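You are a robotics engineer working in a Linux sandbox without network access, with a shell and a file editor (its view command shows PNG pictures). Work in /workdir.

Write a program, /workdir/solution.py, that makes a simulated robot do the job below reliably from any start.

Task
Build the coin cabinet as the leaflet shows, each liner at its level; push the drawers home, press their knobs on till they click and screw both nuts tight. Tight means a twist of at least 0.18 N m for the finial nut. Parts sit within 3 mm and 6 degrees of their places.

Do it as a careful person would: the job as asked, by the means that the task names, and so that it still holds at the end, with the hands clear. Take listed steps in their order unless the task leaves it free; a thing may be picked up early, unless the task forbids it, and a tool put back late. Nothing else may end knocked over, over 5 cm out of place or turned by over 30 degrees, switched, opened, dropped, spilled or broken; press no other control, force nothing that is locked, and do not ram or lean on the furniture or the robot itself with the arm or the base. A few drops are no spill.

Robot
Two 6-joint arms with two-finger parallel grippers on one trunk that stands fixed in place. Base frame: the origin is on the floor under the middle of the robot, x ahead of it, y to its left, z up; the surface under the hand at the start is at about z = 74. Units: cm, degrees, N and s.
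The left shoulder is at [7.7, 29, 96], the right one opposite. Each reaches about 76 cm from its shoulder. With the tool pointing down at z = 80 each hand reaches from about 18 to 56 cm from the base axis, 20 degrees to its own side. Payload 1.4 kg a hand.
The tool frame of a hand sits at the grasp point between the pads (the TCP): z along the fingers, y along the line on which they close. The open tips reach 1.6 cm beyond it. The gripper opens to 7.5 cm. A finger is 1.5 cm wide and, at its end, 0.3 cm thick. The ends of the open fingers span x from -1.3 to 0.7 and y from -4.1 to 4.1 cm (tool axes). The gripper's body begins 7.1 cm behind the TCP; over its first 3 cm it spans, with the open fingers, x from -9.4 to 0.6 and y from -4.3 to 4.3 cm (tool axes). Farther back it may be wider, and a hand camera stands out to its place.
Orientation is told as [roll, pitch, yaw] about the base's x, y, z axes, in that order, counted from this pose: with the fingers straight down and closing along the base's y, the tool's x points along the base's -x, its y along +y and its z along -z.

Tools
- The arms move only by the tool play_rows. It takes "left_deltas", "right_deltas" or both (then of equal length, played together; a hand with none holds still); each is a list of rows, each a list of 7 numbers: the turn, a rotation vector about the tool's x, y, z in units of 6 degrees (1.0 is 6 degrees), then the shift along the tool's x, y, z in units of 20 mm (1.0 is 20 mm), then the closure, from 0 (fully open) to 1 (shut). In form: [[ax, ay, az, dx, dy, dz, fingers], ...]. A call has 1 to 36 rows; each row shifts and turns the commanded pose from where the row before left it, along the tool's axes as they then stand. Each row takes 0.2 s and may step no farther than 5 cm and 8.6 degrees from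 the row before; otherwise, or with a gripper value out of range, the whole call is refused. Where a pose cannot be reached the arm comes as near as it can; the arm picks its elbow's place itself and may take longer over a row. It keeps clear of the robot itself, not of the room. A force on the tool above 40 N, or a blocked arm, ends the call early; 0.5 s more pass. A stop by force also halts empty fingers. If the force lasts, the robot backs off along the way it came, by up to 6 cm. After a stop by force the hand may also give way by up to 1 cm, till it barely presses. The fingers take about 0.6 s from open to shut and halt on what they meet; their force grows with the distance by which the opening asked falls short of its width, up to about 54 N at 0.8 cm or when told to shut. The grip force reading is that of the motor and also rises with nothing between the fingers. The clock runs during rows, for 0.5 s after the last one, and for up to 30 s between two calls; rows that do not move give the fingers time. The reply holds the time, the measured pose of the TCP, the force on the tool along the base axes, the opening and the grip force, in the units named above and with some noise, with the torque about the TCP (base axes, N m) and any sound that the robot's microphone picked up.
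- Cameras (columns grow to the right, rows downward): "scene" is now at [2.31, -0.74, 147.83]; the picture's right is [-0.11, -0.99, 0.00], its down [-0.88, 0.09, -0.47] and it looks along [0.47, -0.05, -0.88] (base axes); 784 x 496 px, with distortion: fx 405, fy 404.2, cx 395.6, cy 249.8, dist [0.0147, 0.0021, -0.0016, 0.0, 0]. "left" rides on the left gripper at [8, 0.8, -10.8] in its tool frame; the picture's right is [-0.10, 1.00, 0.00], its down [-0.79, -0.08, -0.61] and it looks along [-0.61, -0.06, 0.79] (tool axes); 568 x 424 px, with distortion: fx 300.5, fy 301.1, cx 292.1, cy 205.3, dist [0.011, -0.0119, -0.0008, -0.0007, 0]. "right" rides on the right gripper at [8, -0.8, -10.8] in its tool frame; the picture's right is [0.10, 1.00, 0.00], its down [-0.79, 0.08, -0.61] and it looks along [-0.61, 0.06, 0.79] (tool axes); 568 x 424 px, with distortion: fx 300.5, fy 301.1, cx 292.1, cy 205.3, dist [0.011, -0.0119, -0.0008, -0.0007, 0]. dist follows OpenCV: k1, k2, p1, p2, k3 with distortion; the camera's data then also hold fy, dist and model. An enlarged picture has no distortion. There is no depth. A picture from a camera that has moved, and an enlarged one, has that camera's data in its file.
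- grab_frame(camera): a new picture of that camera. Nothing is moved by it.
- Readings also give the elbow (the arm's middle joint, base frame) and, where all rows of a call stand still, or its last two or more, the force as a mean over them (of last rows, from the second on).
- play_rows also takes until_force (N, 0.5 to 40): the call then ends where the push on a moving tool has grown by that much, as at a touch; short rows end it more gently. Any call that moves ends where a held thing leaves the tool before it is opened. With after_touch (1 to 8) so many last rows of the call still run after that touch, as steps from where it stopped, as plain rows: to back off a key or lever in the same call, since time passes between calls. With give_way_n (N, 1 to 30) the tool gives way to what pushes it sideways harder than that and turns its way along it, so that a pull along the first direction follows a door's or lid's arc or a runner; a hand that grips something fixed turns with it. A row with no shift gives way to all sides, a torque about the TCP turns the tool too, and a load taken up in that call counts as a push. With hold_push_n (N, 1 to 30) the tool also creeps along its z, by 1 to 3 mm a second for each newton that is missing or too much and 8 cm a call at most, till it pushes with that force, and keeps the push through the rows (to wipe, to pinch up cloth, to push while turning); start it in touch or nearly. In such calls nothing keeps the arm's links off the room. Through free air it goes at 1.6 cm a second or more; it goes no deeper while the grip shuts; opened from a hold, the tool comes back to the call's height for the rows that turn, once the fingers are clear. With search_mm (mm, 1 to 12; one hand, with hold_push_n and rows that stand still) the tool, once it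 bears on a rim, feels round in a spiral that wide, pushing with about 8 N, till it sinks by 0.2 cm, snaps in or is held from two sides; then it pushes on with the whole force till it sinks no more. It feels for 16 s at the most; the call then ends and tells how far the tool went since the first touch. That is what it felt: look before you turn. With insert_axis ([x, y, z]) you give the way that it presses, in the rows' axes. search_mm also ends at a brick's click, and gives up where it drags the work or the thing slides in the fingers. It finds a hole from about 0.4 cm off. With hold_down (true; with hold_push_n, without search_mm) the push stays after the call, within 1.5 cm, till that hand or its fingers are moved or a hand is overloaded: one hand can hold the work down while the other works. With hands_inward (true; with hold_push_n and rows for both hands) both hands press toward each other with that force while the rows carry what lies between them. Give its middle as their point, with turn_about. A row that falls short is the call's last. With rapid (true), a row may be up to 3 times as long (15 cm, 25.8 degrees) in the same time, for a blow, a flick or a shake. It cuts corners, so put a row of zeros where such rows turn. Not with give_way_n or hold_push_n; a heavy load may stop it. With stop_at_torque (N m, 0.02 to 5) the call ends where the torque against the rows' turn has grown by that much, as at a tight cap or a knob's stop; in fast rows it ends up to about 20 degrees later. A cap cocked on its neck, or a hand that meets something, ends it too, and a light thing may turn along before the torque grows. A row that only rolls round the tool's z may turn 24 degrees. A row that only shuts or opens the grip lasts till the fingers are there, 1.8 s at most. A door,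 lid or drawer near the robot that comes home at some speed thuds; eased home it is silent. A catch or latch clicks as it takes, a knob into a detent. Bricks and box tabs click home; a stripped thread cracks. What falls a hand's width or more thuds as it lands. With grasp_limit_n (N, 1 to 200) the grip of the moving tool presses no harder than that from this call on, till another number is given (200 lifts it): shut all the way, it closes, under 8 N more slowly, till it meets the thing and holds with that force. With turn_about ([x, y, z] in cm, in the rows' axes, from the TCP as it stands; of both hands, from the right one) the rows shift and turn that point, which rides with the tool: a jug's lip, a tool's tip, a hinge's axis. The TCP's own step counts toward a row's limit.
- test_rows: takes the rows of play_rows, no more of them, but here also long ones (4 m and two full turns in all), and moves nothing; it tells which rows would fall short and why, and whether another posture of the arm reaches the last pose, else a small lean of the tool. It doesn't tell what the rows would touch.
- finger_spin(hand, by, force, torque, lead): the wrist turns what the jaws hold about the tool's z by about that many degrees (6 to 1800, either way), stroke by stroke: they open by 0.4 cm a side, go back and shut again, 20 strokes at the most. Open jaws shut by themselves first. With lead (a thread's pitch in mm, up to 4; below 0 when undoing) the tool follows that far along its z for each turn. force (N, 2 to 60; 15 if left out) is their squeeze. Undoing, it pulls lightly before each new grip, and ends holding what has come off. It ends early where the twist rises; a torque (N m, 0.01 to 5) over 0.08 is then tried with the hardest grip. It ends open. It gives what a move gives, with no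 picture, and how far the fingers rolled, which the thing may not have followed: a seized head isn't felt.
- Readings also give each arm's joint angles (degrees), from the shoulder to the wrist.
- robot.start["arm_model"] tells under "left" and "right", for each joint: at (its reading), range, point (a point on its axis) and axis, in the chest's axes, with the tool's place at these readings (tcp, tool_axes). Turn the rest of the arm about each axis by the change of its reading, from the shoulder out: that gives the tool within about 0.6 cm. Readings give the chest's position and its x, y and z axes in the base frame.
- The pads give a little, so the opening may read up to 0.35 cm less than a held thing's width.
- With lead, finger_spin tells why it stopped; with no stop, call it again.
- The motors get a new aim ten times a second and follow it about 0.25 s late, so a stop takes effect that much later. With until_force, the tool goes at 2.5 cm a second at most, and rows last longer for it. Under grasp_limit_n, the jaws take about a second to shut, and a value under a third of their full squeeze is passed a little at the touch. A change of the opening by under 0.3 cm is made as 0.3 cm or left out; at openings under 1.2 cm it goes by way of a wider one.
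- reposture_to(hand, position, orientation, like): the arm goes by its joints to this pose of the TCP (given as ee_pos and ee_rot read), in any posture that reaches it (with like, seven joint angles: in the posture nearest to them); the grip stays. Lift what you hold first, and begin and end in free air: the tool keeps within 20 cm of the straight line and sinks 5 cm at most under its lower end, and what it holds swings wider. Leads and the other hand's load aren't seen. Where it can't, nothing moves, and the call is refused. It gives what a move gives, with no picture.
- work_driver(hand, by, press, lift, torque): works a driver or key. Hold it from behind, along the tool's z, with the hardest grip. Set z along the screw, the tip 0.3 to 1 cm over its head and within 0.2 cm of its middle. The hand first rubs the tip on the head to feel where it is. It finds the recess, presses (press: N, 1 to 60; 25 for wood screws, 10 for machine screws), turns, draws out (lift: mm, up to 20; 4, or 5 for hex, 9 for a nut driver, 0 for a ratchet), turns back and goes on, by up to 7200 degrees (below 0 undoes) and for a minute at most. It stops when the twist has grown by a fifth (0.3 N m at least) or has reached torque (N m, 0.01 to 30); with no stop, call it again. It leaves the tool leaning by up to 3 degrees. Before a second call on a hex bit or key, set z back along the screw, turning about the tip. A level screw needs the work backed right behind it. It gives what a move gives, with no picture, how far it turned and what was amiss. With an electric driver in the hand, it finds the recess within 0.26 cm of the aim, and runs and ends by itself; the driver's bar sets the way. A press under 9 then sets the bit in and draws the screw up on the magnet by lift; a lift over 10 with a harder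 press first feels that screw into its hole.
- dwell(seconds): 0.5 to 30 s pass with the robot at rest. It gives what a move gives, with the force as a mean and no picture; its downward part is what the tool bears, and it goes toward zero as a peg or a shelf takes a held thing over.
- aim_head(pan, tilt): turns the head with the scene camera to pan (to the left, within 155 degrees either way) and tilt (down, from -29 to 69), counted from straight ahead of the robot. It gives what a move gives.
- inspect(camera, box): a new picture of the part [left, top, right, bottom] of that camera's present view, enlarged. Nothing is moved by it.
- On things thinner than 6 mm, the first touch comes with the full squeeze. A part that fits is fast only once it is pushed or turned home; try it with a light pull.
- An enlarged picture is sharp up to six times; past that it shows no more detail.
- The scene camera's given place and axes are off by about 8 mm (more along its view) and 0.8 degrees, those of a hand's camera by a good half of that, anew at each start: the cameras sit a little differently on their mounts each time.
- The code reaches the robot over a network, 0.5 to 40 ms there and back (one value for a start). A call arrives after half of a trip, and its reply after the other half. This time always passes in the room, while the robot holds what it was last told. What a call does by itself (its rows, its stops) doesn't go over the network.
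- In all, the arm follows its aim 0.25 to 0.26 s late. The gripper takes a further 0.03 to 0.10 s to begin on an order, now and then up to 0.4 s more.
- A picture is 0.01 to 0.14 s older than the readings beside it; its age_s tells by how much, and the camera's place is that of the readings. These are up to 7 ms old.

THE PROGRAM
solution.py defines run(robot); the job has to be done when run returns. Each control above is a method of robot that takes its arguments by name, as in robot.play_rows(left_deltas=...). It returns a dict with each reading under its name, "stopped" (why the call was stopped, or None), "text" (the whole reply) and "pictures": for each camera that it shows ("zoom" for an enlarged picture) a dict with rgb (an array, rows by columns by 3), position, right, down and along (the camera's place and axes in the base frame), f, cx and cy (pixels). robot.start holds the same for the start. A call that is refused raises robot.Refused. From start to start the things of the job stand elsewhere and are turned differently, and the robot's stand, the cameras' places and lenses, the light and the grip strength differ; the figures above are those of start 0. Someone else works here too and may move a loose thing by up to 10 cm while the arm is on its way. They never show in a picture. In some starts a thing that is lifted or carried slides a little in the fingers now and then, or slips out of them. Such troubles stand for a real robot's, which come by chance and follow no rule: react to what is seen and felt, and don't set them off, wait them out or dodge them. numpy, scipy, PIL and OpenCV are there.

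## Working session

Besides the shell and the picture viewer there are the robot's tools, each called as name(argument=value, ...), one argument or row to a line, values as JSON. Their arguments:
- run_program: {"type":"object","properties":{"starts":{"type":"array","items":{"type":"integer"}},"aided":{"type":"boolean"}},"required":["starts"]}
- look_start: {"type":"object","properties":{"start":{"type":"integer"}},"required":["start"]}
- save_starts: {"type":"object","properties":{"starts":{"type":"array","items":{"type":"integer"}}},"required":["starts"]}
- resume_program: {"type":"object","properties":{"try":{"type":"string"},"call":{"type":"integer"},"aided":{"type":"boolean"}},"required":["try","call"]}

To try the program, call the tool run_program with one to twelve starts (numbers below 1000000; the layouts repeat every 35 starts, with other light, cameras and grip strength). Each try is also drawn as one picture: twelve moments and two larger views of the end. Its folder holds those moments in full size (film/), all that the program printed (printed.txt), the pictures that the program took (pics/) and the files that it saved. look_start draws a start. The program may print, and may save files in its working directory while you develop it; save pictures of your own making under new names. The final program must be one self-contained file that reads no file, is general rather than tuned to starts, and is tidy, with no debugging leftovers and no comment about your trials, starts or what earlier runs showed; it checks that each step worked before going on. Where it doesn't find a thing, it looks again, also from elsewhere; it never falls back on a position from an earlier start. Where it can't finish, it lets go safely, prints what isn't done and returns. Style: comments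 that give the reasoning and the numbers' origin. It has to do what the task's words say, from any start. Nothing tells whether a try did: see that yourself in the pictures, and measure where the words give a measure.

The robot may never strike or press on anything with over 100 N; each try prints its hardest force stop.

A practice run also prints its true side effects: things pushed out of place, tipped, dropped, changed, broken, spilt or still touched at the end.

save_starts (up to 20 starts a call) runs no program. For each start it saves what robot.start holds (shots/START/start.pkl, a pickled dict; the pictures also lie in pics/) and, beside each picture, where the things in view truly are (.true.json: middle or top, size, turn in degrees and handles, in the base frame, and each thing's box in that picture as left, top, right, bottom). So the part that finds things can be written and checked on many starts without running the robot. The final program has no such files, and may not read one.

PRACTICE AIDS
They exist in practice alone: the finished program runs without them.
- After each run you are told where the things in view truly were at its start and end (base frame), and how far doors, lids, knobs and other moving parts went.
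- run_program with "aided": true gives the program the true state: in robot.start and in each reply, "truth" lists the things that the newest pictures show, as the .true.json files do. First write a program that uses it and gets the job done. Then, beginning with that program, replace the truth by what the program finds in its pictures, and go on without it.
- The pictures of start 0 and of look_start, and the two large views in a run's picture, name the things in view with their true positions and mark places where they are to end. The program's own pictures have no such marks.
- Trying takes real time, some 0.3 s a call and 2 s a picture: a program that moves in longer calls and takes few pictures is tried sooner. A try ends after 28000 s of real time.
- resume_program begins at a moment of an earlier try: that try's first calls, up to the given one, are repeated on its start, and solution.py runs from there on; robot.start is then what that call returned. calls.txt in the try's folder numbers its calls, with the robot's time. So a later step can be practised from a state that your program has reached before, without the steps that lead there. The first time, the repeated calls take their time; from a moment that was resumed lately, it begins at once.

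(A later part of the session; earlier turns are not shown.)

```bash
cd /workdir; cat src/k_job.py src/y_run.py
```

```text
# ---------------------------------------------------------------------------
# The job, in the leaflet's order
# ---------------------------------------------------------------------------
SITE_X = 40.0       # here both hands reach over the cabinet, and also in front of its lowest drawer
PANEL_X = 51.0      # as far out as this the fingers still close square on a panel that faces the robot
DRAGGED = spread((0.6, 0.6, 0.005), (0.03, 0.03, 2))        # the doubt in a tray that was slid along
TIGHT = 0.3         # N m; 0.18 are asked for, and the pads slip on the knurl long before the thread could strip
SLIDING = spread((0.3, 0.08, 0.04), (0.3, 0.5, 0.7))        # the doubt in a drawer on its rails
LOOSE_FIT = spread((0.08, 0.08, 0.03), (0.4, 0.4, 0.7))     # the play of a part in its seat


class Job(Hands):
    def prepare(self):
        for arm in self.arms:
            self.park(arm)
        self.turn_head(0, 58)
        self.survey(self.overview())
        log('missing', [p.name for p in self.parts if not p.found], self.order)  #DBG
        if self.order is None:
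            raise Trouble('the leaflet could not be read')
        for arm, tray in zip(self.arms, self.trays.values()):
            self.get_bearings(arm, tray)
            self.park(arm)
        self.look_around(self.parts)

    def look_around(self, wanted):
        """Search for the wanted parts that the head does not find with the hands' cameras, which see behind things."""
        for x, y in itertools.product((-6, 18), (-14, 14, -40, 40)):
            point = at(self.between, (x, y, 0))
            arm = self.left if y > 0 else self.right
            if not all(part.found for part in wanted) and not arm.held and self.watch(arm, point, distances=(20, 26)):
                self.look([arm], {})
                overview = Overview([arm.view()])
                for part in wanted:
                    if not part.found and part.kind in FACES:
                        self.search(part, overview)
                self.search_brass(overview)
                log('looked around', x, y, [p.name for p in self.parts if not p.found])  #DBG
                self.park(arm)

    def in_cabinet(self, T):
        return lambda: self.plinth.world @ T

    def site(self):
        """The cabinet's place: midway between the trays, facing the robot and clear of the leaflet."""
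        T = self.between
        x = min(SITE_X, self.fixtures['leaflet'].T[0, 3] - 12.5)
        return flat_pose(*at(T, (x - T[0, 3], 0, 0))[:2], TABLE_Z, yaw_of(T))

    def clear(self, zone, but=()):
        """Set the loose parts aside that lie in the zone."""
        for part in self.parts:
            if part.found and part.parent is None and part is not self.plinth and part not in but:
                balls = skin(part, np.eye(4))
                if clearance(balls[None, :, :3], balls[:, 3], [zone])[0] < 0:
                    log('CLEAR', part.name)  #DBG
                    spots = self.spots(part, [Body('site', slab((-18, 8), both(9.5), (0, 15)), self.site())])
                    self.set_aside(part, spots)

    def set_plinth(self):
        site = self.site()
        self.clear(Body('site', slab(both(7.3), both(9.2), (0, 15)), site))
        for _ in range(5):
            for arm in self.arms:
                self.park(arm)
            seen = self.orient_plinth()
            distance, angle = apart(self.plinth.T, site)[0], wrap(yaw_of(self.plinth.T) - yaw_of(site))
            log('plinth', seen, distance, angle)  #DBG
            if seen and distance < 1.5 and abs(angle) < 5:
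                return
            if not seen and abs(angle) > 90:
                self.plinth.T = self.plinth.T @ flat_pose(0, 0, 0, 180)
            # More than a quarter turn would cross the hands, so a larger one is made in two goes.
            self.carry_plinth(site @ flat_pose(0, 0, 0, angle / 2 if seen and abs(angle) > 105 else 0), 12.5)
        raise Trouble('the plinth does not face the front')

    def turned_site(self):
        """The hand rolls by 118 degrees at most. For its camera to pass over the cabinet when it brings a
        knob, the front has to be turned by some 60 degrees from the line to the right shoulder."""
        T = shifted(self.site(), 1.5 * EX)
        x, y, _ = T[:3, 3] - self.right.base
        return flat_pose(*T[:3, 3], math.degrees(math.atan2(y, x)) - 63)

    def turn_cabinet(self):
        site = self.turned_site()
        # The lowest drawer will need the room in front.
        zone = slab(both(7.6), both(9.5), (0, 15))
        zone.solid((-17, 0), both(6.3), (PLINTH_HEIGHT, 15))
        self.clear(Body('site', zone, site))
        for _ in range(2):
            distance, angle = apart(self.plinth.T, site)
            log('cabinet', distance, angle)  #DBG
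            if distance < 2.5 and angle < 6:
                return
            for arm in self.arms:
                self.park(arm)
            self.carry_plinth(site, ROD_TIP - 0.6)

    def fit_part(self, part, seat, host, finish=None):
        # After a mishap the part may well be in its seat.
        if (part.parent is host or not part.found) and self.find_in_seat(part, seat, host):
            return
        if not part.found:
            for arm in self.arms:
                self.park(arm)
            self.survey(self.overview())
            self.look_around([part])
        if not part.found:
            raise Trouble(f'the {part.name} is not found')
        arm, stop = self.fetch(part, seat)
        self.put(arm, seat, stop, host, finish or self.looks_home)

    def fit_side(self, side, y):
        seat = Seat(self.in_cabinet(pose((0, y, SIDE_FOOT))), {self.plinth: NUDGED},
                    (ROD_TIP - SIDE_FOOT, PLINTH_HEIGHT - SIDE_FOOT))
        self.fit_part(side, seat, self.plinth)

    def between_sides(self, x, z):
        """The pose at the height z of the cabinet, midway between the sides as they truly stand."""
        def where():
            left, right = (at(side.T, (x, 0, z - SIDE_FOOT)) for side in self.sides)
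            return self.plinth.world @ flat_pose(*(left + right)[:2] / 2, z, math.degrees(math.atan2(right[0] - left[0], 2 * ROD_Y)))
        return where

    def carcass(self):
        return {self.plinth: NUDGED, **dict.fromkeys(self.sides, LOOSE_FIT)}

    def fit_back(self):
        mouth = self.between_sides(4.81, TOP_FOOT)
        drop = TOP_FOOT - PLINTH_HEIGHT
        self.fit_part(self.back, Seat(lambda: mouth() @ pose((0, 0, -drop)), self.carcass(), (drop, drop - 0.53)), self.plinth)

    def fit_liner(self, liner, drawer):
        self.fit_part(liner, Seat(lambda: drawer.world @ pose(LINER_SEAT), {drawer: NUDGED}, (DRAWER_WALL - LINER_SEAT[2],)), drawer)

    def fit_drawer(self, drawer, level):
        # It goes in half a centimetre high, to clear the rails' ends, and is let go where the hand has room.
        shorts = (1.5, 2.5, 3.3) if level > PLINTH_HEIGHT else (1.5, 2.5, 3.5, 4.5)
        self.fit_part(drawer, Seat(self.between_sides(DRAWER_FRONT, level + 0.5), self.carcass(), (DRAWER_LENGTH,),
                                   -EX, shorts, sink=0.5), self.plinth)

    def push_home(self, drawer, level):
        """Push on the drawer's front, or on its knob, until it is flush with the sides."""
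        seat = Seat(self.between_sides(DRAWER_FRONT, level), self.carcass(), out=-EX)
        knob = next((k for k in self.knobs if k.parent is drawer), None)
        for beyond in (0.1, 0.3, 0.6, None):
            log('push home', seat.depth(drawer))  #DBG
            # 0.3 cm are allowed; the cameras are good to 0.1 cm.
            if seat.depth(drawer) < (0.2 if knob else 0.14) and (knob is None or knob.clicked):
                return
            if beyond is None:
                raise Trouble(f'{drawer.name} does not go home' if knob is None or knob.clicked else f'{knob.name} does not click')
            point = at(knob.T, KNOB_LENGTH * EZ) if knob else (0, 0, KNOB_HOLE)
            finish = (lambda arm: self.press(arm, knob, seat)) if knob and not knob.clicked else None
            self.push(drawer, point, seat, beyond, SLIDING, finish)

    def choose(self, parts, i, seat):
        """Of alike parts, bring the one that is easiest to get to the seat to the place i in their list."""
        scores = {}
        for k in range(i, len(parts)):
            if parts[i].found and parts[i].parent is None and parts[k].found and max(scores.values(), default=-9) < -2:
                move = self.plan(parts[k], seat.stops(parts[k].kind), lambda: self.spots(parts[k]))
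                scores[k] = move.score if move else -np.inf
        k = max(scores, key=scores.get, default=i)
        log('choose', scores)  #DBG
        parts[i], parts[k] = parts[k], parts[i]
        return parts[i]

    def fit_knob(self, i):
        def finish(arms, seat, stop):
            # The drawer and the grip give, so a pin beside the hole feels much like one in it.
            self.see_held(arms, seat, knob.shape.corners)
            log('  pin: depth %.2f astray %.2f' % (seat.depth(knob), self.astray(arms[0], seat, stop.twin)))  #DBG
            if seat.depth(knob) > 0.7 * PIN_LENGTH:
                return False
            # With its pin in the hole a knob would draw the drawer out. So it is let go, clicked or not.
            self.press(arms[0], knob, seat)
            return True

        drawer = self.drawers[i]
        seat = Seat(lambda: drawer.world @ pose((0, 0, KNOB_HOLE), rot(EY, -90)),
                    {self.plinth: NUDGED, drawer: LOOSE_FIT}, (PIN_LENGTH,), air=0.6)
        knob = self.choose(self.knobs, i, seat)
        if not knob.clicked:
            self.fit_part(knob, seat, drawer, finish)
        self.push_home(drawer, DRAWER_LEVELS[i])

    def press(self, arm, knob, seat):
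        """Press on the knob harder and harder, until it snaps in or the cabinet gives way."""
        point, start = knob.middle, arm.tool.T
        for force in range(4, 25, 2):
            if 'snap' in arm.heard or apart(arm.tool.T, start)[0] > 1.0:
                break
            # The cabinet would tip at about 0.6 N m; pressing down as well, 12 cm from its rear edge, keeps it standing.
            down = max(0, force * (point[2] - TABLE_Z) - 60) / 12
            arm.play(arm.paced([arm.q + arm.lead(-force * seat.outward() - down * EZ, point)], 3))
            log('  press', force, gap(inv(seat.where()) @ arm.tool.T, inv(seat.where()) @ start) * (1, 1, 1, 57, 57, 57), arm.force, arm.heard)  #DBG
        knob.clicked = 'snap' in arm.heard

    def fit_top(self):
        self.fit_part(self.top, Seat(self.in_cabinet(pose((0, 0, TOP_FOOT))), {self.plinth: NUDGED}, (ROD_TIP - TOP_FOOT,)),
                      self.plinth)

    def fit_nut(self, i, y):
        rest = TOP_FOOT + TOP_THICKNESS + NUT_RUN
        seat = Seat(self.in_cabinet(pose((0, y, rest))), {self.plinth: NUDGED, self.top: LOOSE_FIT}, (ROD_TIP - rest,), air=0.7)
        self.fit_part(self.choose(self.nuts, i, seat), seat, self.plinth)

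    def longest_stroke(self, nut):
        """By how many degrees the nut can be turned in one stroke at most, and the arm and the grip that begin it."""
        strokes = []
        for arm, T in itertools.product(self.arms, spinners()):
            poses = np.array([flat_pose(0, 0, 0, -angle) @ T for angle in range(0, 720, 6)])
            q, slack = arm.backward(nut.world @ poses)
            good = (slack > 4) & (arm.room(q, self.obstacles(nut), NUT_WIDTH + 1.8, wary=False) > 0.2)
            good[1:] &= np.abs(np.diff(q, axis=0)).max(1) < 20
            strokes += [(6 * good[k:].argmin() - 6, arm, Grip(poses[k], NUT_WIDTH, 0, 3.3)) for k in range(60)]
        return max(strokes, key=lambda stroke: stroke[0])

    def screw_tight(self, nut):
        """Run the nut down with a light grip until it bears, then tighten it slowly with the hardest."""
        def hold(angle):
            return nut.world @ flat_pose(0, 0, -NUT_PITCH * angle / 360, -angle) @ grip.T

        span, arm, grip = self.longest_stroke(nut)
        log('SCREW', arm.name, span)  #DBG
        if span < 45:
            raise Trouble(f'no hand can turn the {nut.name}')
        self.park(arm.other)
        self.close_on(arm, nut, grip, lambda: hold(0), 20)
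        home, bears = TOP_FOOT + TOP_THICKNESS, False
        for _ in range(int(NUT_RUN / NUT_PITCH * 360 / span) + 8):
            angles = spaced(0, min(span, 70), 2) if bears else spaced(0, span, 8)
            felt = arm.twist(arm.reach([hold(angle) for angle in angles]), TIGHT if bears else TIGHT / 2)
            turned = wrap(-yaw_of(arm.tool.T @ inv(hold(0))) - 120) + 120
            log('  stroke', round(turned), felt, arm.torque, gap(arm.tool.T, hold(turned))[:3], arm.opening, 'z %.2f' % (nut.T[2, 3] - home))  #DBG
            arm.open_to(NUT_WIDTH + 1.6)
            nut.T[2, 3] = home if felt else max(home, nut.T[2, 3] - NUT_PITCH * turned / 360)
            if bears and felt:
                break
            bears = felt
            arm.play(arm.reach([hold(angle) for angle in spaced(turned, 0, 8)]))
            # Each grip pulls the soft arm's aim a little aside, which would add up.
            arm.aim = arm.q
            arm.settle(hold(0), within=0.1, tries=4)
            self.pinch(arm, nut, grip, 200 if bears else 20)
        else:
            raise Trouble(f'the {nut.name} does not get tight')
        arm.slide(drawn_back(arm.tool.T, grip.back))
        around = at(nut.world, nut.shape.corners)
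        seen = self.look([arm], {self.top: LOOSE_FIT, nut: spread((0.03, 0.03, 0.3), 0.3)}, around, around)
        log('  nut', seen, nut.T[:3, 3] - (0, 0, home))  #DBG
        if not seen or nut.T[2, 3] > home + 0.4:
            raise Trouble(f'the {nut.name} is not down on the top')

    def fit_board(self):
        seat = Seat(lambda: self.top.world @ pose((4.78, 0, 0.3)), {self.plinth: NUDGED, self.top: LOOSE_FIT}, (TOP_THICKNESS - 0.3,))
        self.fit_part(self.board, seat, self.top)

    @contextlib.contextmanager
    def loaded(self, tray):
        """Within this block, what stands on the tray moves with it."""
        riders = [p for p in self.parts if p.found and p.parent is None
                  and np.all(np.abs(at(inv(tray.T), p.middle)[:2]) < tray.shape.hi[0, :2])]
        for part in riders:
            part.attach(tray)
        try:
            yield
        finally:
            for part in riders:
                part.attach(None)

    def draw_near(self, tray, panel):
        """The fingers cannot close square on a panel at the far end of the reach, and askew it would jam
        in its slot. So its tray is first drawn nearer, by the panel."""
        for _ in range(3):
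            distance = panel.T[0, 3] - PANEL_X
            log('DRAW', distance)  #DBG
            if distance < 1.5 or abs(at(inv(tray.T), panel.middle)[0] - 15.2) > 1:
                return
            # The soft arm stays about a centimetre behind.
            pull = -(distance + 1) * tray.T[:3, 0]
            arm, grip = best_grip(self.arms, [Stop(panel.T, pull)], hooks(panel.kind), self.obstacles(panel))
            self.park(arm.other)
            self.close_on(arm, panel, grip, lambda: panel.T @ grip.T, 12)
            before = arm.tool.T[:3, 3]
            arm.slide(shifted(arm.tool.T, pull), 2.5)
            arm.relax()
            with self.loaded(tray):
                tray.T = shifted(tray.T, (arm.tool.T[:3, 3] - before) * (1, 1, 0))
                arm.open_to(grip.width + 2)
                arm.slide(drawn_back(arm.tool.T, 3.5))
                if not self.look([arm], {tray: DRAGGED}, at(tray.T, tray.shape.corners)):
                    raise Trouble(f'the {tray.name} is not seen')

    def put_back(self, tray):
        """Push a tray that was drawn near back to its place, by the holder of the panel."""
        point = (14.38, 0, 2.3) if tray.kind == 'left tray' else (14.3, -5.6, 1.4)
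        for _ in range(3):
            distance = (self.homes[tray] - tray.T)[:3, 3] @ tray.T[:3, 0]
            log('tray off', gap(tray.T, self.homes[tray]) * (1, 1, 1, 57, 57, 57))  #DBG
            if distance < 1.5:
                return
            home = tray.T @ pose((distance, 0, 0))
            with self.loaded(tray):
                self.push(tray, point, Seat(lambda: home, out=-EX), 0, DRAGGED)

    def steps(self):
        steps = [('survey', self.prepare), ('plinth', self.set_plinth),
                 ('draw left', lambda: self.draw_near(self.trays['left tray'], self.back)),
                 ('left side', lambda: self.fit_side(self.sides[0], ROD_Y)),
                 ('right side', lambda: self.fit_side(self.sides[1], -ROD_Y)),
                 ('back', self.fit_back), ('left tray', lambda: self.put_back(self.trays['left tray'])),
                 ('turn', self.turn_cabinet)]
        for i, (drawer, level) in enumerate(zip(self.drawers, DRAWER_LEVELS)):
            steps += [(f'liner {i + 1}', lambda i=i, d=drawer: self.fit_liner(self.liners[self.order[i]], d)),
                      (f'drawer {i + 1}', lambda d=drawer, z=level: self.fit_drawer(d, z)),
                      (f'push {i + 1}', lambda d=drawer, z=level: self.push_home(d, z))]
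        steps += [(f'knob {i + 1}', lambda i=i: self.fit_knob(i)) for i in range(4)]
        tray = self.trays['right tray']
        steps += [('top', self.fit_top), ('draw right', lambda: self.draw_near(tray, self.board))]
        for i, y in enumerate(both(ROD_Y)):
            steps += [(f'nut {i + 1}', lambda i=i, y=y: self.fit_nut(i, y)),
                      (f'screw {i + 1}', lambda i=i: self.screw_tight(self.nuts[i]))]
        steps += [('board', self.fit_board), ('right tray', lambda: self.put_back(tray)), ('check', self.check_drawers)]
        return steps

    def check_drawers(self):
        """The work on the cabinet may have shaken a drawer out."""
        for arm in self.arms:
            self.park(arm)
        front = at(self.plinth.T, corners((DRAWER_FRONT - 2, -7, 0), (DRAWER_FRONT, 7, TOP_FOOT)))
        arms = [self.right] * self.watch(self.right, front.mean(0), self.drawers, distances=(11, 16))
        if not self.look(arms, {**self.carcass(), **dict.fromkeys(self.drawers, SLIDING)}, front):
            raise Trouble('the drawers are not seen')
        for drawer, level in zip(self.drawers, DRAWER_LEVELS):
            self.push_home(drawer, level)

    def stand_by(self, arm):
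        """Take a hand out of the head's view. What it holds stays upright."""
        if not arm.held:
            # The fingers may still be round something.
            arm.open_to(min(FULL_OPENING, arm.opening + 1.4))
            if arm.room(arm.q[None], self.obstacles(), arm.opening, wary=False)[0] < 1:
                with contextlib.suppress(Trouble):
                    arm.slide(drawn_back(arm.tool.T, 3.3))
            return self.park(arm)
        q, slack = arm.backward(np.array([pose((x, arm.side * y, z), rot(EZ, yaw) @ arm.tool.T[:3, :3]) for x, y, z, yaw
                                          in itertools.product((24, 30, 36), (28, 36), (100, 105), range(0, 360, 20))]))
        for k in np.argsort(np.abs(q - arm.q) @ JOINT_REACH + 1000 * (slack < 3))[:3]:
            if slack[k] >= 3 and self.travel(arm, q[k], must=False):
                return None

    def unload(self, arm):
        """Set down what the hand holds, if there is a place for it."""
        if arm.held and (spot := self.best_stop(arm, self.spots(arm.held))):
            self.set_down(arm, spot)

    def recover(self, failures):
        """Free the hands and take stock, since things may have slipped or been moved."""
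        for arm in self.arms:
            arm.relax()
            if arm.held:
                with contextlib.suppress(Trouble):
                    self.check_grip(arm)
            # A fresh grip may do better, but the thin panels would not stand on their own.
            if failures > 1 and arm.held and arm.held.kind not in ('back', 'board'):
                self.unload(arm)
        for arm in sorted(self.arms, key=lambda a: a.held is not None):
            self.stand_by(arm)
        if self.between is not None:
            self.survey(self.overview())

    def attempt(self, name, step):
        """Try a step up to five times. Returns whether it was done."""
        for arm in self.arms:
            arm.taboos = []
        for failures in range(5):
            try:
                if failures:
                    self.recover(failures)
                step()
                return True
            except (Trouble, self.robot.Refused, ValueError) as trouble:
                print(f'{name}: {trouble}')
                for arm in self.arms:
                    arm.taboos.append(arm.q)
                log('TROUBLE', name, trouble, '' if isinstance(trouble, Trouble) else traceback.format_exc())  #DBG
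        return False

    def finish(self):
        """Leave the hands empty and clear, and the trays in their places."""
        for action, things in ((self.unload, self.arms), (self.put_back, self.homes), (self.stand_by, self.arms)):
            for thing in things:
                with contextlib.suppress(Trouble, self.robot.Refused):
                    action(thing)
def run(robot):
    job, resume = dev_job(robot)
    for name, step in job.steps():
        if resume and name != resume:
            continue
        resume = None
        checkpoint(job, name)
        if name == STOP:
            return
        try:
            if not job.attempt(name, step):
                print('not done:', name)
                break
        except Exception:
            log(traceback.format_exc())
            print('failed at', name, traceback.format_exc()[-200:])
            return
    else:
        print('all done')
    checkpoint(job, 'end')
    job.finish()
```

```bash
cd /workdir; cat dev/prelude.py dev/mk.sh dev/ck.py dev/sum.sh dev/l dev/pa; echo ------; cat dev/b1.py dev/dry.sh dev/world.py
```

```text
import os, traceback, glob, copy
np.set_printoptions(precision=2, suppress=True, linewidth=200)
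_log = open('dbg.txt', 'w'); _t0 = time.time(); _snaps = [0]
def log(*a):
    _log.write(' '.join(map(str, a)) + '\n'); _log.flush()
def _draw(view, bodies, blockers):
    im = view.rgb[..., ::-1].copy(); im[view.usable == 0] = im[view.usable == 0] // 4 * 3 + np.uint8([40, 0, 0])
    for b in bodies:
        t = Trace(view, b, blockers, 4)
        if not t.count: continue
        way, w = t.match(1.0)
        for p, a, c in zip(t.pixels, way, w):
            cv2.circle(im, tuple(int(v) for v in np.rint(p * 16)), 12, (0, 255, 0) if abs(a) < 1.2 and c > 0.15 else (255, 0, 255), -1, cv2.LINE_AA, 4)
    return im
def snap(views, seen, things):
    _snaps[0] += 1
    if SNAPS:
        os.makedirs('s', exist_ok=True)
        ims = [_draw(v, seen, things) for v in views]; h = max(i.shape[0] for i in ims)
        cv2.imwrite('s/%03d.jpg' % _snaps[0], np.hstack([np.pad(i, ((0, h - i.shape[0]), (0, 0), (0, 0))) for i in ims]), [1, 88])
    return '#%d c%d' % (_snaps[0], _R.calls)
class Counted:
    def __init__(s, robot): s.r = robot; s.calls = 0; s.start = robot.start; s.Refused = robot.Refused; s.last = None
    def __getattr__(s, name):
        f = getattr(s.r, name)
        def call(**k):
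            out = f(**k); s.calls += 1
            if name not in ('grab_frame', 'inspect'):
                s.last = out
                extra = {n: v for n, v in out.items() if n not in s.start and not n.endswith('mean force') and n not in ('truth',) and 'joints allow' not in n and n != 'stops so far'}
                if out['stopped'] or extra: log('      REPLY', name, out['stopped'], extra)
            return out
        return call
class _P(pickle.Pickler):
    def persistent_id(s, o):
        if isinstance(o, Counted): return 'robot'
        for k, v in SHAPES.items():
            if o is v: return 'shape ' + k
        if isinstance(o, Body) or isinstance(o, Shape) or isinstance(o, Limb) or isinstance(o, View) or isinstance(o, Bench): pass
    def reducer_override(s, o):
        if isinstance(o, type) and globals().get(o.__name__) is o and o.__module__ == __name__: return _cls, (o.__name__,)
        if isinstance(o, View): return _view, (cv2.imencode('.jpg', o.rgb, [1, 97])[1], cv2.imencode('.png', o.usable)[1]), {k: v for k, v in o.__dict__.items() if k not in ('rgb', 'tone', 'usable')}
        return NotImplemented
import types
_m = types.ModuleType('_devmod'); sys.modules['_devmod'] = _m
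def _cls(name): return globals()[name]
_cls.__module__ = '_devmod'; _m._cls = _cls
def _view(rgb, usable):
    v = View.__new__(View); v.rgb = cv2.imdecode(rgb, 1); v.usable = cv2.imdecode(usable, 0)
    v.tone = np.log(cv2.GaussianBlur(v.rgb.astype(np.float32), (0, 0), 0.7) + 25.0); return v
_view.__module__ = '_devmod'; _m._view = _view
def dump(job, *args):
    if SNAPS:
        os.makedirs('s', exist_ok=True); keep = job.grips; job.grips = None
        _P(open('s/%03d.pkl' % (_snaps[0] + 1), 'wb')).dump((job, args)); job.grips = keep
class _U(pickle.Unpickler):
    def persistent_load(s, k): return _R if k == 'robot' else SHAPES[k[6:]]
def checkpoint(job, name):
    keep = job.grips, getattr(job, 'views', None); job.grips = job.views = None
    _P(open('ck_%s.pkl' % name.replace(' ', '_'), 'wb')).dump((job, _R.calls))
    job.grips, job.views = keep
    log('=== CHECKPOINT', name, 'call', _R.calls, 'real %.0f' % (time.time() - _t0), 't', _R.last and _R.last['t'])
def dev_job(robot):
    global _R
    _R = Counted(robot)
    if not RESUME: return Job(_R), None
    job, _R.calls = _U(open(RESUME, 'rb')).load(); job.grips = grip_table()
    job.fixtures['wall'].shape = slab(both(70), (-60, -32), (0, 100))
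    for a in job.arms:
        a.heard = ''; a.taboos = []; a.shyness = getattr(a, 'shyness', 0.0)
    job.fixtures['plate'].shape = slab(*PLATE)
    if not hasattr(job, 'homes'):
        job.note_trays()
        for h, t in zip(job.holders, job.trays.values()): h.T, h.parent = np.eye(4), t
    return job, RESTEP or os.path.basename(RESUME)[3:-4].replace('_', ' ')
#!/bin/bash
# usage: [RESUME=runs/x/ck_y.pkl] [STOP=step] [SNAPS=0] mk.sh : development build
cd /workdir
{ cat src/0_head.py; echo "RESUME='${RESUME:+/workdir/$RESUME}'; STOP='$STOP'; RESTEP='$RESTEP'; SNAPS=${SNAPS:-1}"; cat dev/prelude.py; for f in src/[a-z]*.py; do echo; echo; cat $f; done; [ -n "$EXTRA" ] && cat $EXTRA; } > solution.py
python3 -c "import ast;ast.parse(open('solution.py').read())"
# offline: load a checkpoint.  usage: exec(open('dev/ck.py').read()); J=load('runs/..../ck_x.pkl')
import glob,os,sys
exec(open('/workdir/src/0_head.py').read())
RESUME='';STOP='';SNAPS=0
os.makedirs('/tmp/ck',exist_ok=True); os.chdir('/tmp/ck')
exec(open('/workdir/dev/prelude.py').read()); os.chdir('/workdir')
for f in sorted(glob.glob('/workdir/src/[a-z]*.py')): exec(compile(open(f).read(),f,'exec'))
def log(*a): print(*a)
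class _R: calls=0
def load(p):
    job,_=_U(open(p,'rb')).load(); job.grips=grip_table(); return job
def look(p):
    job,(arms,views,focus)=_U(open(p,'rb')).load(); return job,arms,views,focus
def show(views,bodies,things,sc=1,name='a'):
    ims=[_draw(v,bodies,things) for v in views]; h=max(i.shape[0] for i in ims)
    cv2.imwrite(f'/workdir/v/{name}.jpg',cv2.resize(np.hstack([np.pad(i,((0,h-i.shape[0]),(0,0),(0,0))) for i in ims]),None,fx=sc,fy=sc,interpolation=cv2.INTER_AREA),[1,92])
D=np.array((1,1,1,57.3,57.3,57.3))
import json
def pic(path):
    d=json.load(open(path[:-4]+'.json')); d=d.get('camera',d) if isinstance(d.get('camera'),dict) else d
    d['rgb']=cv2.imread(path)[...,::-1].copy(); return d
def pics(run,kind=''): return sorted(glob.glob(f'/workdir/runs/{run}/pics/*{kind}.png'),key=lambda f:int(os.path.basename(f).split('_')[0]))
def why(J,a,stops,G,bodies,N=6):
    s0=ease(a,stops,G); s1=ease(a,stops,G,bodies); print(a.name,'joints ok',np.isfinite(s0).sum(),'%.1f'%s0.max(),'room ok',np.isfinite(s1).sum(),'%.1f'%s1.max()); out=[]
    for i,j in np.array(np.unravel_index(np.argsort(-s0.ravel())[:150],s0.shape)).T:
        if np.isfinite(s0[i,j]):
            T=stops[i].T@G[j].T; Ts=[drawn_back(T,G[j].back*k) for k in (0,.5,1)]+[shifted(T,stops[i].out*k) for k in (.5,1)]; q=a.backward(np.array(Ts))[0]
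            out.append((a.room(q,bodies,G[j].width+.8,wary=False).min(),i,j,q,T))
    for room,i,j,q,T in sorted(out,key=lambda e:-e[0])[:N]:
        tr=clearance(placed(GUARD_BALLS,a.forward(q)[1]),GUARD_BALLS[:,3],[TRUNK]).min()
        k=TRUNK.shape; TRUNK.shape=slab((0,1),(0,1),(0,1))
        r={b.name:round(float(a.room(q,[b],G[j].width+.8,wary=False).min()),2) for b in bodies}; TRUNK.shape=k
        print('  ',round(s0[i,j],1),'g%d'%j,'z',T[:3,2],'x',T[:3,0],'trunk %.2f'%tr,q[0].round(),{k:v for k,v in r.items() if v<0.2})
def kseat(J,i):
    d=J.drawers[i]; return Seat(lambda: d.world @ pose((0, 0, KNOB_HOLE), rot(EY, -90)),{}, (PIN_LENGTH,), air=0.6)
def snaps(run,a,b):
    L=open(f'/workdir/runs/{run}/dbg.txt').read().split('=== CHECKPOINT '); import re as _re
    on=False; out=[]
    for blk in L:
        if blk.startswith(b+' call'): break
        on=on or blk.startswith(a+' call')
        if on: out+=[int(x) for x in _re.findall(r'look #(\d+)',blk)]
    return out
def redo(run,n):
    global log,snap,dump
    J,arms,views,focus=look(f'/workdir/runs/{run}/s/{n:03d}.pkl'); J.views=views; k=log; log=lambda *a:None
    J.ok=J.measure(arms,focus); log=k; return J,arms,views,focus
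def rectify(v,T,ys,zs,ppc=50):
    Y,Z=np.meshgrid(np.arange(ys[1],ys[0],-1/ppc),np.arange(zs[1],zs[0],-1/ppc)); px=v.project(at(T,np.dstack([0*Y,Y,Z])))[0]
    return v.sample(v.rgb,px)[...,::-1]
#!/bin/bash
# usage: sum.sh [batch] : one line per start plus its troubles
cd /workdir; b=${1:-$(ls runs | sort | tail -1 | cut -c1-3)}
for d in $(ls -d runs/${b}_* | sort -t t -k3 -n); do
  echo "${d#runs/}: $(tail -1 $d/printed.txt | cut -c1-60) | $(grep CHECKPOINT $d/dbg.txt | tail -1 | cut -d' ' -f3-)"
  grep -n "^TROUBLE\|Error" $d/dbg.txt | sed 's/TROUBLE //; s/(the readings.*//; s/the force on the tool passed its limit/force/' | cut -c1-${W:-130} | awk -F: '{k=$0; sub(/^[0-9]*:/,"",k); if(k==p){n++}else{if(n)print "     +"n; n=0; print "   "$0}; p=k} END{if(n)print "     +"n}'
done
#!/bin/bash
# usage: l run from to : lines of a log, without the small print (A=1: with it)
d=$(ls -d /workdir/runs/$1 | tail -1); f='^travel\|   step\|^ closed\|^      [a-z]\|spot \|brass '; [ -n "$A" ] && f='^$'
awk -v a=$2 -v b=$3 'NR>=a&&NR<=b{print NR" "$0}' $d/dbg.txt | sed 's/np.float64//g; s/  */ /2g' | while IFS= read -r l; do echo "$l"; done | awk -v w=${W:-170} '{print substr($0,1,w)}' > /tmp/l.txt
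if [ -n "$A" ]; then cat /tmp/l.txt; else awk -v a=$2 -v b=$3 'NR>=a&&NR<=b && !/^travel|   step|^ closed|^      [a-z]|spot |brass /{print NR}' $d/dbg.txt | while read n; do grep "^$n " /tmp/l.txt; done; fi
#!/usr/bin/env python3
"""patch from stdin:  @@ file / <<<< / old / ==== / new / >>>> ; in old, '…' stands for any text; an empty old appends"""
import sys,re,glob
t=sys.stdin.read(); open('/tmp/last.patch','w').write(t); f=None
for m in re.finditer(r'^@@ (\S+)$|^<<<<\n(.*?)\n?^====\n(.*?)\n?^>>>>$',t,re.S|re.M):
    if m[1]: f=(glob.glob('/workdir/src/'+m[1]+'*') or ['/workdir/'+m[1]])[0]; continue
    s=open(f).read(); old,new=m[2],m[3]
    if not old: open(f,'w').write(s+new+'\n'); continue
    head=old.split('…')[0]
    hits=list(re.finditer('.*?'.join(map(re.escape,old.split('…'))),s,re.S))
    if len(hits)!=1 or s.count(head)!=1 and '…' in old: print('FAILED',len(hits),s.count(head),f,old[:90]); continue
    a,b=hits[0].span()
    if not new and s[a-1]=='\n' and s[b]=='\n': b+=1
    open(f,'w').write(s[:a]+new+s[b:])
------
# dry planning of the whole job
exec(open('/workdir/dev/world.py').read())
G=grip_table()
def dry(B):
    B.grips=G; out=[]
    B.drawers.sort(key=lambda d:(round(at(inv(B.between),d.T[:3,3])[0]/8),d.T[1,3]))
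    def routes(p,m):
        a=m.arm; keep=p.T; r=''
        def tr(T):
            q=a.backward(T)[0]; cargo=up=None
            if a.held: cargo=skin(p,a.tool.T); up=p.T[:3,2] if p.kind=='drawer' else None
            w=a.route(q,B.obstacles(a.tool),m.grip.width+.8,cargo,up); put(T); return '!' if w is None else "'"*max(0,len(w)-4)
        def put(T): a.q=a.backward(T)[0]; a.tool.T=a.forward(a.q)[1]
        S=m.start.T@m.grip.T; E=m.end.T@m.grip.T
        r+=tr(drawn_back(S,m.grip.back)).replace('!','?'); put(shifted(S,m.start.out+.3*EZ)); p.parent=a.tool; p.T=inv(m.grip.T); a.held=p
        r+=tr(shifted(E,m.end.out*(1+.3/np.linalg.norm(m.end.out)))); a.held=p.parent=None; p.T=m.end.T; put(drawn_back(E,m.grip.back+.3))
        r+=tr(a.forward(PARK*(a.side,1,1,1,1,1))[1]).replace('!','%'); p.T=keep
        return r
    def draw(tray,panel):
        d=panel.T[0,3]-PANEL_X
        if d<1.5: return
        try: best_grip(B.arms,[Stop(panel.T,-EX*(d+1))],hooks(panel.kind),B.obstacles(panel))
        except Trouble: out.append('NO HOOK')
        with B.loaded(tray): tray.T=shifted(tray.T,-EX*d)
    def back(tray):
        d=apart(tray.T,B.homes[tray])[0]
        with B.loaded(tray): tray.T=B.homes[tray]
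        point = (14.38, 0, 2.3) if tray.kind == 'left tray' else (14.3, -5.6, 1.4)
        try: d>1.5 and best_grip(B.arms,[Stop(tray.T@pose(point)@pose((-.4,0,0)),-EX*(d+1))],pokes(),B.obstacles())
        except Trouble: out.append('NO POKE')
    def place(p,T,host): p.parent=None; p.T=T; p.attach(host)
    def go(p,seat,host,*a):
        r=p.name[:1].upper()+':'
        for _ in range(3):
            ends=seat.stops(p.kind); m=B.plan(p,ends,lambda:B.spots(p)) if p.found else None
            if m is None: r+='NONE'; break
            r+=f'{m.arm.name[0]}{-m.score:.1f}'+routes(p,m)
            if m.end in ends: break
            p.T=m.end.T; r+='>'
        out.append(r); p.found=True; place(p,shifted(seat.where(),-seat.sink*EZ),host)
    def aside(p,spots):
        m=B.plan(p,spots,list); out.append('aside '+(f'{m.arm.name[0]}{-m.score:.1f}' if m else 'NONE'))
        if m: p.T=m.end.T
    def push(body,point,seat,*a):
        try: best_grip(B.arms,[Stop(seat.pose(.4,pose(point)),seat.outward()*5)],pokes(),B.obstacles())
        except Trouble: out.append('NO PUSH')
    B.fit_part=go; B.draw_near=draw; B.put_back=back; B.set_aside=aside
    B.push_home=lambda d,z: push(d,(0,0,1.3),Seat(B.between_sides(DRAWER_FRONT,z),out=-EX))
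    def carry(goal,h):
        for arm in B.arms:
            grips=[Grip(pose(R=rot(EZ,-arm.side*hd)@rot(EY,90+dip)),.5,0,3.3) for hd in range(10,81,10) for dip in (15,30,45)]
            try: best_grip([arm],[Stop(pose(at(T,(0,arm.side*ROD_Y,h))),3.5*EZ) for T in (B.plinth.T,goal)],grips,B.obstacles(B.plinth))
            except Trouble: out.append('NO CARRY')
        B.plinth.T=goal
    B.carry_plinth=carry; B.park=lambda a:None
    B.clear(Body('site', slab(both(7.3), both(9.2), (0, 15)), B.site())); B.plinth.T=B.site()
    for n,s in B.steps()[2:]:
        try: s()
        except Trouble as e: out.append('TROUBLE '+str(e))
    if not any(n=='top' for n,s in B.steps()):
        go(B.top,Seat(B.in_cabinet(pose((0,0,TOP_FOOT))),{},(2.5,)),B.plinth)
        draw(B.trays['right tray'],B.board)
        for n,y in zip(B.nuts,both(ROD_Y)): go(n,Seat(B.in_cabinet(pose((0,y,TOP_FOOT+1.17))),{},(1.4,)),B.plinth)
        go(B.board,Seat(B.in_cabinet(pose((4.78,0,TOP_FOOT+0.3))),{},(0.9,)),B.plinth); back(B.trays['right tray'])
    return ' '.join(out)
import sys
for i in map(int,sys.argv[1:]):
    t=time.time(); B=world(i); print(i,B.between[:2,3].round(),dry(B),'%.0fs'%(time.time()-t),flush=True)
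#!/bin/bash
cd /workdir; a=(); b=(); for i in "$@"; do if ((i%2)); then a+=($i); else b+=($i); fi; done
export OMP_NUM_THREADS=1 OPENBLAS_NUM_THREADS=1
python3 dev/b1.py ${a[@]} > v/o1.txt 2>&1 & python3 dev/b1.py ${b[@]} > v/o2.txt 2>&1; wait; cat v/o1.txt v/o2.txt | sort -n
exec(open('/workdir/dev/lib.py').read())
def world(i,dx=0,dy=0):
    r=type('R',(),{})(); r.start=pickle.load(open(f'shots/{i}/start.pkl','rb')); B=(Job if 'Job' in globals() else Bench)(r)
    L=pickle.load(open(f'v/lay{i}.pkl','rb'))
    for p in B.parts+list(B.trays.values()): p.found,p.T=L[p.name]; p.T=shifted(p.T,(dx,dy,0))
    B.fixtures['wall']=Body('wall', slab(both(70), (-60, -32), (0, 100)),shifted(L['wall'][1],(dx,dy,0)))
    B.fixtures['leaflet']=Body('leaflet', slab((-0.8, 8), both(SHEET[0] / 2 + 1), (0, SHEET[1] + 1)),shifted(L['leaflet'][1],(dx,dy,0)))
    for a in B.arms: a.q=a.aim=np.array([10*a.side,-30,95,80,0,0.]); a.tool.T=a.forward(a.q)[1]
    B.note_trays()
    B.order=['green','red','blue','orange']
    return B
```

```bash
cd /workdir; cat dev/rs.py dev/t4.py dev/sh.py; ls v | head -80; dev/sum.sh 042 | cut -c1-200
```

```text
# replay the first survey of runs offline: python3 dev/rs.py [-v] run...
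exec(open('/workdir/dev/ck.py').read())
V='-v' in sys.argv
if not V: log=lambda *a:None
def replay(run):
    J=load(f'runs/{run}/ck_survey.pkl'); P=[p for p in pics(run) if 'scene' in p or 'zoom' in p]
    k=next(i for i,p in enumerate(P) if 'zoom' in p)-1; it=iter(P[k:])
    class R:
        def grab_frame(s,camera): return {'pictures':{'scene':pic(next(it))}}
        def inspect(s,camera,box): return {'pictures':{'zoom':pic(next(it))}}
    J.robot=R(); J.head.T=camera_pose(pic(P[k]))
    for a in J.arms: a.q=a.aim=PARK*(a.side,1,1,1,1,1); a.tool.T=a.forward(a.q)[1]
    J.read_leaflet=lambda o:None
    J.ov=J.overview(); J.survey(J.ov); return J
if __name__=='__main__':
  for run in [a for a in sys.argv[1:] if a[0]!='-']:
    t=time.time(); J=replay(run); L,R=[t.T for t in J.trays.values()]
    off=lambda p,T: np.linalg.norm((inv(T)@p.T)[:2,3]-np.array([h[:2] for h in HOLDERS[p.kind][1]]),axis=1).min().round(1) if p.found else None
    print(run,R[:2,3],(inv(R)@L)[:2,3],'%.1f %.1f'%(yaw_of(R),yaw_of(L)),[float(off(p,L) or 0) if p.found else None for p in [J.back,*J.sides,*J.drawers]],[off(p,R) and float(off(p,R)) for p in (J.top,J.board)],'missing',[p.name for p in J.parts if not p.found],'%.0fs'%(time.time()-t),flush=True)
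# why is there no move?  usage: t4.py run ck part
exec(open('/workdir/dev/ck.py').read())
run,ck,name=sys.argv[1:4]; J=load(f'runs/{run}/ck_{ck}.pkl')
for a in J.arms: a.taboos=[]
for p in J.parts+list(J.trays.values()): print(p.name,p.found,p.parent and p.parent.name,p.world[:3,3],p.world[:3,2].round(1) if p.kind=='knob' else round(yaw_of(p.world)))
p=next(p for p in J.parts if p.name==name); G=J.grips[p.kind]
for a in J.arms:
    s0=ease(a,pick_stops(p),G); s1=ease(a,pick_stops(p),G,J.obstacles(p)); print(a.name,np.isfinite(s0).sum(),s0.max(),np.isfinite(s1).sum(),s1.max())
    stops=pick_stops(p)
    for i,j in np.array(np.unravel_index(np.argsort(-s0.ravel())[:int(os.environ.get('N',8))],s0.shape)).T:
        if np.isfinite(s0[i,j]):
            T=stops[i].T@G[j].T; Ts=[drawn_back(T,G[j].back*k) for k in (0,.5,1)]+[shifted(T,stops[i].out)]; q=a.backward(np.array(Ts))[0]
            tr=clearance(placed(GUARD_BALLS,a.forward(q)[1]),GUARD_BALLS[:,3],[TRUNK]).min()
            k=TRUNK.shape; TRUNK.shape=slab((0,1),(0,1),(0,1))
            r={b.name:round(float(a.room(q,[b],G[j].width+.8,wary=False).min()),2) for b in J.obstacles(p)}; TRUNK.shape=k
            print('  ',round(s0[i,j],1),'z',T[:3,2],'x',T[:3,0],'trunk %.2f'%tr,{k:v for k,v in r.items() if v<0.1})
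#!/usr/bin/env python3
# usage: sh.py [-s scale] [-r run] n1 n2 ... : stack look snapshots into v/a.jpg
import sys,glob,cv2,numpy as np
a=sys.argv[1:]; sc=0.7; d=sorted(glob.glob('/workdir/runs/*'))[-1]
while a[0][0]=='-':
    if a[0]=='-s': sc=float(a[1])
    else: d=glob.glob('/workdir/runs/'+a[1])[0]
    a=a[2:]
I=[cv2.imread(f'{d}/s/{int(n):03d}.jpg') for n in a]; rows=[[]]
for i in I:
    if rows[-1] and sum(x.shape[1] for x in rows[-1])+i.shape[1]>1950: rows.append([])
    rows[-1].append(i)
rows=[np.hstack([np.pad(i,((0,max(x.shape[0] for x in r)-i.shape[0]),(0,0),(0,0))) for i in r]) for r in rows]
w=max(r.shape[1] for r in rows)
cv2.imwrite('/workdir/v/a.jpg',cv2.resize(np.vstack([np.pad(r,((0,0),(0,w-r.shape[1]),(0,0))) for r in rows]),None,fx=sc,fy=sc,interpolation=cv2.INTER_AREA),[1,92])
a.jpg
a.png
b.jpg
b.png
body.pkl
camfit.pkl
lay0.pkl
lay1.pkl
lay10.pkl
lay11.pkl
lay2.pkl
lay3.pkl
lay4.pkl
lay5.pkl
lay6.pkl
lay7.pkl
lay8.pkl
lay9.pkl
m0.png
m12.png
m18.png
m24.png
m30.png
m6.png
o1.txt
o2.txt
state.pkl
042_start1: not done: knob 4 | end call 1382 real 1975 t 1741.9
   1060:knob 3 the knob 1 is not seen in its place 
   1173:knob 4 the knob 3 is not where it was 
     +1
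   1310:knob 4 the fingers missed the knob 3 
     +1
   1389:knob 4 the knob 3 is not seen in its place 
042_start2: not done: liner 1 | end call 326 real 478 t 345.4
   308:liner 1 no hand can bring the green liner to its place 
     +4
042_start3: not done: knob 4 | end call 1315 real 1901 t 1620.1
   574:liner 3 the blue liner is not where it was 
   933:knob 1 the knob 3 is not seen in its place 
     +1
   1183:knob 4 no hand can bring the knob 1 to its place 
     +4
042_start4: not done: knob 4 | end call 1268 real 1714 t 1522.7
   1125:knob 4 the knob 1 is not where it was 
     +3
   1194:knob 4 no hand can bring the knob 1 to its place 
042_start5: not done: back | end call 317 real 470 t 358.9
   342:back the back is not where it was 
     +4
042_start6: not done: knob 1 | end call 873 real 1277 t 1086.6
   803:knob 1 no hand can bring the knob 1 to its place 
     +4
042_start7: all done | end call 1565 real 2261 t 2139.8
   333:liner 1 the green liner is not where it was 
   983:knob 2 the knob 1 is not seen in its place 
042_start8: all done | end call 1509 real 2240 t 2083.0
   193:right side the left arm cannot reach there 
   1010:knob 3 the knob 1 is not seen in its place 
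   1196:screw 1 the left arm cannot reach there 
042_start9: not done: back | end call 330 real 563 t 380.0
   255:right side the left arm has no free way 
     +1
   377:back no hand can bring the back to its place 
     +4
042_start10: not done: nut 2 | end call 1753 real 2297 t 2305.9
   1313:nut 2 the left arm stopped in row 5 (left hand): the held thing left the tool; the commanded pose is now the measured one 
   1403:nut 2 the nut 1 is not found 
     +3
```

```bash
cd /workdir; W=150 A=1 dev/l 042_start7 955 1000 | grep -v "step\|spot\|travel"; echo; W=150 A=1 dev/l 042_start1 1035 1062 | grep -v "step\|spot\|travel"
```

```text
955       drawer 2 [-0. 0.02 0. -0.05 -0.05 -0.03] 0.00/0 0.00/0 0.82/58 0.96/170 0.00/0 
956       knob 1 [ 0.05 0.02 -0.01 0.01 0.51 0.44] 0.00/0 0.00/0 1.00/13 0.94/49 0.00/0 | 95 87 79 83 66 72 80 97
957   line up: miss 0.11 [-0.06 -0.07 0.04 -0.07 -0.24 -0.92]
966  look #99 c984 False [0.75, 0.61, 0.61] right [-0.06 0.05 -0.02 0.06 0.1 0.2 ] left [ 0.03 0. -0. 0.06 -0.14 -0.09] 
967       plinth [ 0.1 -0.04 -0. -0.02 0. 0.03] 0.00/0 0.00/0 0.80/252 0.82/129 1.00/58 
968       drawer 2 [-0.05 0.03 -0.03 0.12 -0.04 -0.23] 0.00/0 0.00/0 0.91/40 0.96/88 0.00/0 
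969       knob 1 [ 0.01 -0.01 0.34 -0. 0.58 -0.04] 0.00/0 0.00/0 0.67/2 0.62/8 0.00/0 | 66 88 77 86 60 73 69 93
970  look #100 c984 True [0.73, 0.8, 0.58] right [-0.06 0.05 -0.02 0.01 0.06 0.19] left [ 0.03 -0.01 -0.01 0.06 -0.15 -0.1 ] 
971       plinth [ 0.1 -0.05 0. -0.13 -0.01 0.02] 0.00/0 0.00/0 0.78/246 0.78/122 1.00/58 
972       drawer 2 [-0.1 -0.15 -0. -0.23 -0.21 -0.99] 0.00/0 0.00/0 0.89/33 0.95/74 0.00/0 
973       knob 1 [ 0.3 -0. -0.81 -0.02 12.07 -0.1 ] 0.00/0 0.00/0 1.00/4 0.62/10 0.00/0 | 65 89 82 88 60 71 70 91
974   pin: depth -0.39 astray 0.81
975   press 4 [ 0.14 -0.05 -0.02 -0.1 0.2 -0.09] [-5.2 0.7 -1.3] 
976       REPLY play_rows None {'heard': 'snap'}
977   press 6 [ 0.22 -0.06 -0.18 -0.02 0.1 -0.29] [-3.4 5.1 -0.7] snap
978  look #101 c994 True [0.67, 0.74, 0.57] right [ 0.11 0.09 -0.05 0.25 -0.14 -0.26] left [-0.04 -0.02 -0. 0.02 0.1 0.05] 
979       plinth [-0.06 0.05 0. -0.01 0. -0.28] 0.00/0 0.00/0 0.83/260 0.00/0 0.90/84 
980       drawer 2 [-0.07 0.06 0.04 -0.19 0.09 -0.7 ] 0.00/0 0.00/0 0.73/43 0.87/110 1.00/10 
981       knob 1 [-0.03 0.06 -0.07 0.04 0.17 -0.23] 0.00/0 0.00/0 0.46/11 0.67/72 0.00/0 | 92 86 74 75 68 80 74 90
982  placed knob 1 True off 0.95 [ 0.77 0.07 -0.35 1.23 -9.24 -0.33]
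983 TROUBLE knob 2 the knob 1 is not seen in its place 
993 choose {}
994 push home 0.24048840389373538
995 GRIP left -1.6661962630564835 [-1.34 0.08 0.92] z [ 0.71 0. -0.71] x [-0. 1. -0.]
997  look #102 c1018 True [0.91, 0.86, 0.91] left [-0.05 -0.12 -0.02 -0.26 0.19 -0.2 ] 
998       plinth [ 0.07 -0.08 -0. 0.01 -0.01 -0.1 ] 0.83/149 0.79/231 
999       left side [-0.04 0.02 0.02 0.21 -0.03 0.04] 0.98/82 0.81/190 
1000       right side [-0.03 -0.01 0. -0.01 0.05 0.11] 0.89/150 0.85/263 

1042  look #108 c1075 True [0.77, 0.78, 0.76] right [-0.18 0.2 0.01 0.19 0.39 0.38] left [ 0.05 -0.05 0.01 0.01 -0.03 0.01] 
1043       plinth [ 0.07 -0.06 0. -0.06 -0.03 -0.06] 0.85/238 0.00/0 0.89/286 1.00/16 0.00/0 
1044       drawer 3 [ 0.05 0.07 -0. 0.33 0.2 0.82] 0.86/135 0.95/140 0.93/41 0.94/93 0.00/0 
1045       knob 1 [-0.33 0.04 0.51 -0.01 -3.87 -0.02] 0.81/17 0.65/37 0.40/2 0.27/4 0.00/0 | 63 86 75 58 36 89 77 75 84 86
1046   pin: depth -0.44 astray 0.12
1047   press 4 [ 0.06 -0.05 -0.12 -0.27 0.4 0.08] [-6.4 5.3 2.3] 
1048   press 6 [ 0.08 -0.07 -0.21 -0.44 0.81 0.17] [-9. 4.7 1.6] 
1049   press 8 [ 0.14 -0.08 -0.28 -0.82 1.51 0.22] [-9.1 2.2 1. ] 
1050   press 10 [ 0.13 -0.1 -0.33 -1.17 2.62 0.36] [-11.5 -0.3 2.2] 
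1051   press 12 [ 0.14 -0.11 -0.39 -1.64 3.69 0.15] [-13.5 1.7 5.3] 
1052   press 14 [ 0.14 -0.13 -0.45 -1.99 4.16 0. ] [-14.9 6.4 6.8] 
1053   press 16 [ 0.16 -0.14 -0.8 -2.71 4.54 -0.07] [-13.6 3.8 6. ] 
1054   press 18 [ 0.2 -0.23 -1.53 -3.67 4.31 -0.23] [-12.5 2.1 2.7] 
1055  look #109 c1091 False [0.47, 0.42, 0.46] right [-0.22 0.12 -0.1 0.18 0.65 0.22] left [ 0.05 -0.03 -0.04 -0.14 -0.16 -0.08] 
1056       plinth [ 0.3 -0.22 0.01 0.02 -0.03 0.51] 0.72/185 0.00/0 0.54/176 0.00/0 0.00/0 
1057       drawer 3 [-0.01 -0.04 0. 0.38 0.5 1.68] 0.78/127 0.80/43 0.66/41 0.56/77 0.00/0 
1058       knob 1 [-0.67 -0.2 0.75 0.07 0.81 0.47] 0.39/11 0.35/26 0.55/11 0.16/14 0.00/0 | 54 100 59 53 32 62 78 58
1059  placed knob 1 False off 1.67 [-0.27 -0.31 -1.6 -3.66 2.27 0.56]
1060 TROUBLE knob 3 the knob 1 is not seen in its place 
```

```bash
cd /workdir; for r in runs/04[12]_*; do echo -n "${r#runs/}: "; awk '/pin: depth/{printf " | d%s a%s", $3,$5} /^  press/{f=$2; l=$0; if(/snap/){printf " snap@%s",f} else last=f} /placed knob/{printf " last%s %s off%s",last,$4,$6; last=""}' $r/dbg.txt; echo; done; grep -h "snap" runs/042_*/dbg.txt | grep -c REPLY
```

```text
041_start0: 
042_start1:  | d0.11 a0.11 snap@4 last True off0.21 | d-0.18 a0.17 last True off0.22 | d-0.44 a0.12 last18 False off1.67 last True off0.54 | d0.02 a0.20 snap@8 last6 True off0.27 | d0.30 a0.29 last16 False off1.34
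042_start10:  | d0.06 a0.20 snap@8 last6 True off0.18 last True off0.78 | d0.12 a0.22 snap@4 last True off0.13 last True off0.32 | d0.13 a0.16 snap@4 last True off0.14 last True off0.68 | d0.30 a0.10 snap@12 last10 True off0.15
042_start2: 
042_start3:  last True off0.55 | d0.41 a0.61 last18 False off1.10 last False off0.35 | d0.06 a0.11 snap@4 last True off0.12 | d0.05 a0.13 snap@6 last4 True off0.21 last True off0.28 | d0.06 a0.18 snap@4 last True off0.26
042_start4:  last True off0.34 | d-0.08 a0.21 snap@8 last6 True off0.23 last True off0.78 | d0.07 a0.21 last True off0.21 last True off0.83 | d0.06 a0.20 snap@4 last True off0.19
042_start5: 
042_start6: 
042_start7:  last True off0.96 | d0.17 a0.19 snap@16 last14 True off0.15 | d-0.39 a0.81 snap@6 last4 True off0.95 last True off0.20 | d0.06 a0.18 snap@6 last4 True off0.25 last True off0.09 | d0.14 a0.11 snap@14 last12 True off0.12
042_start8:  last True off0.19 | d0.03 a0.29 snap@4 last True off0.21 | d0.03 a0.20 snap@4 last True off0.20 | d0.12 a0.14 last16 True off0.68 snap@12 | d-0.01 a0.14 last10 True off0.13
042_start9: 
21
```

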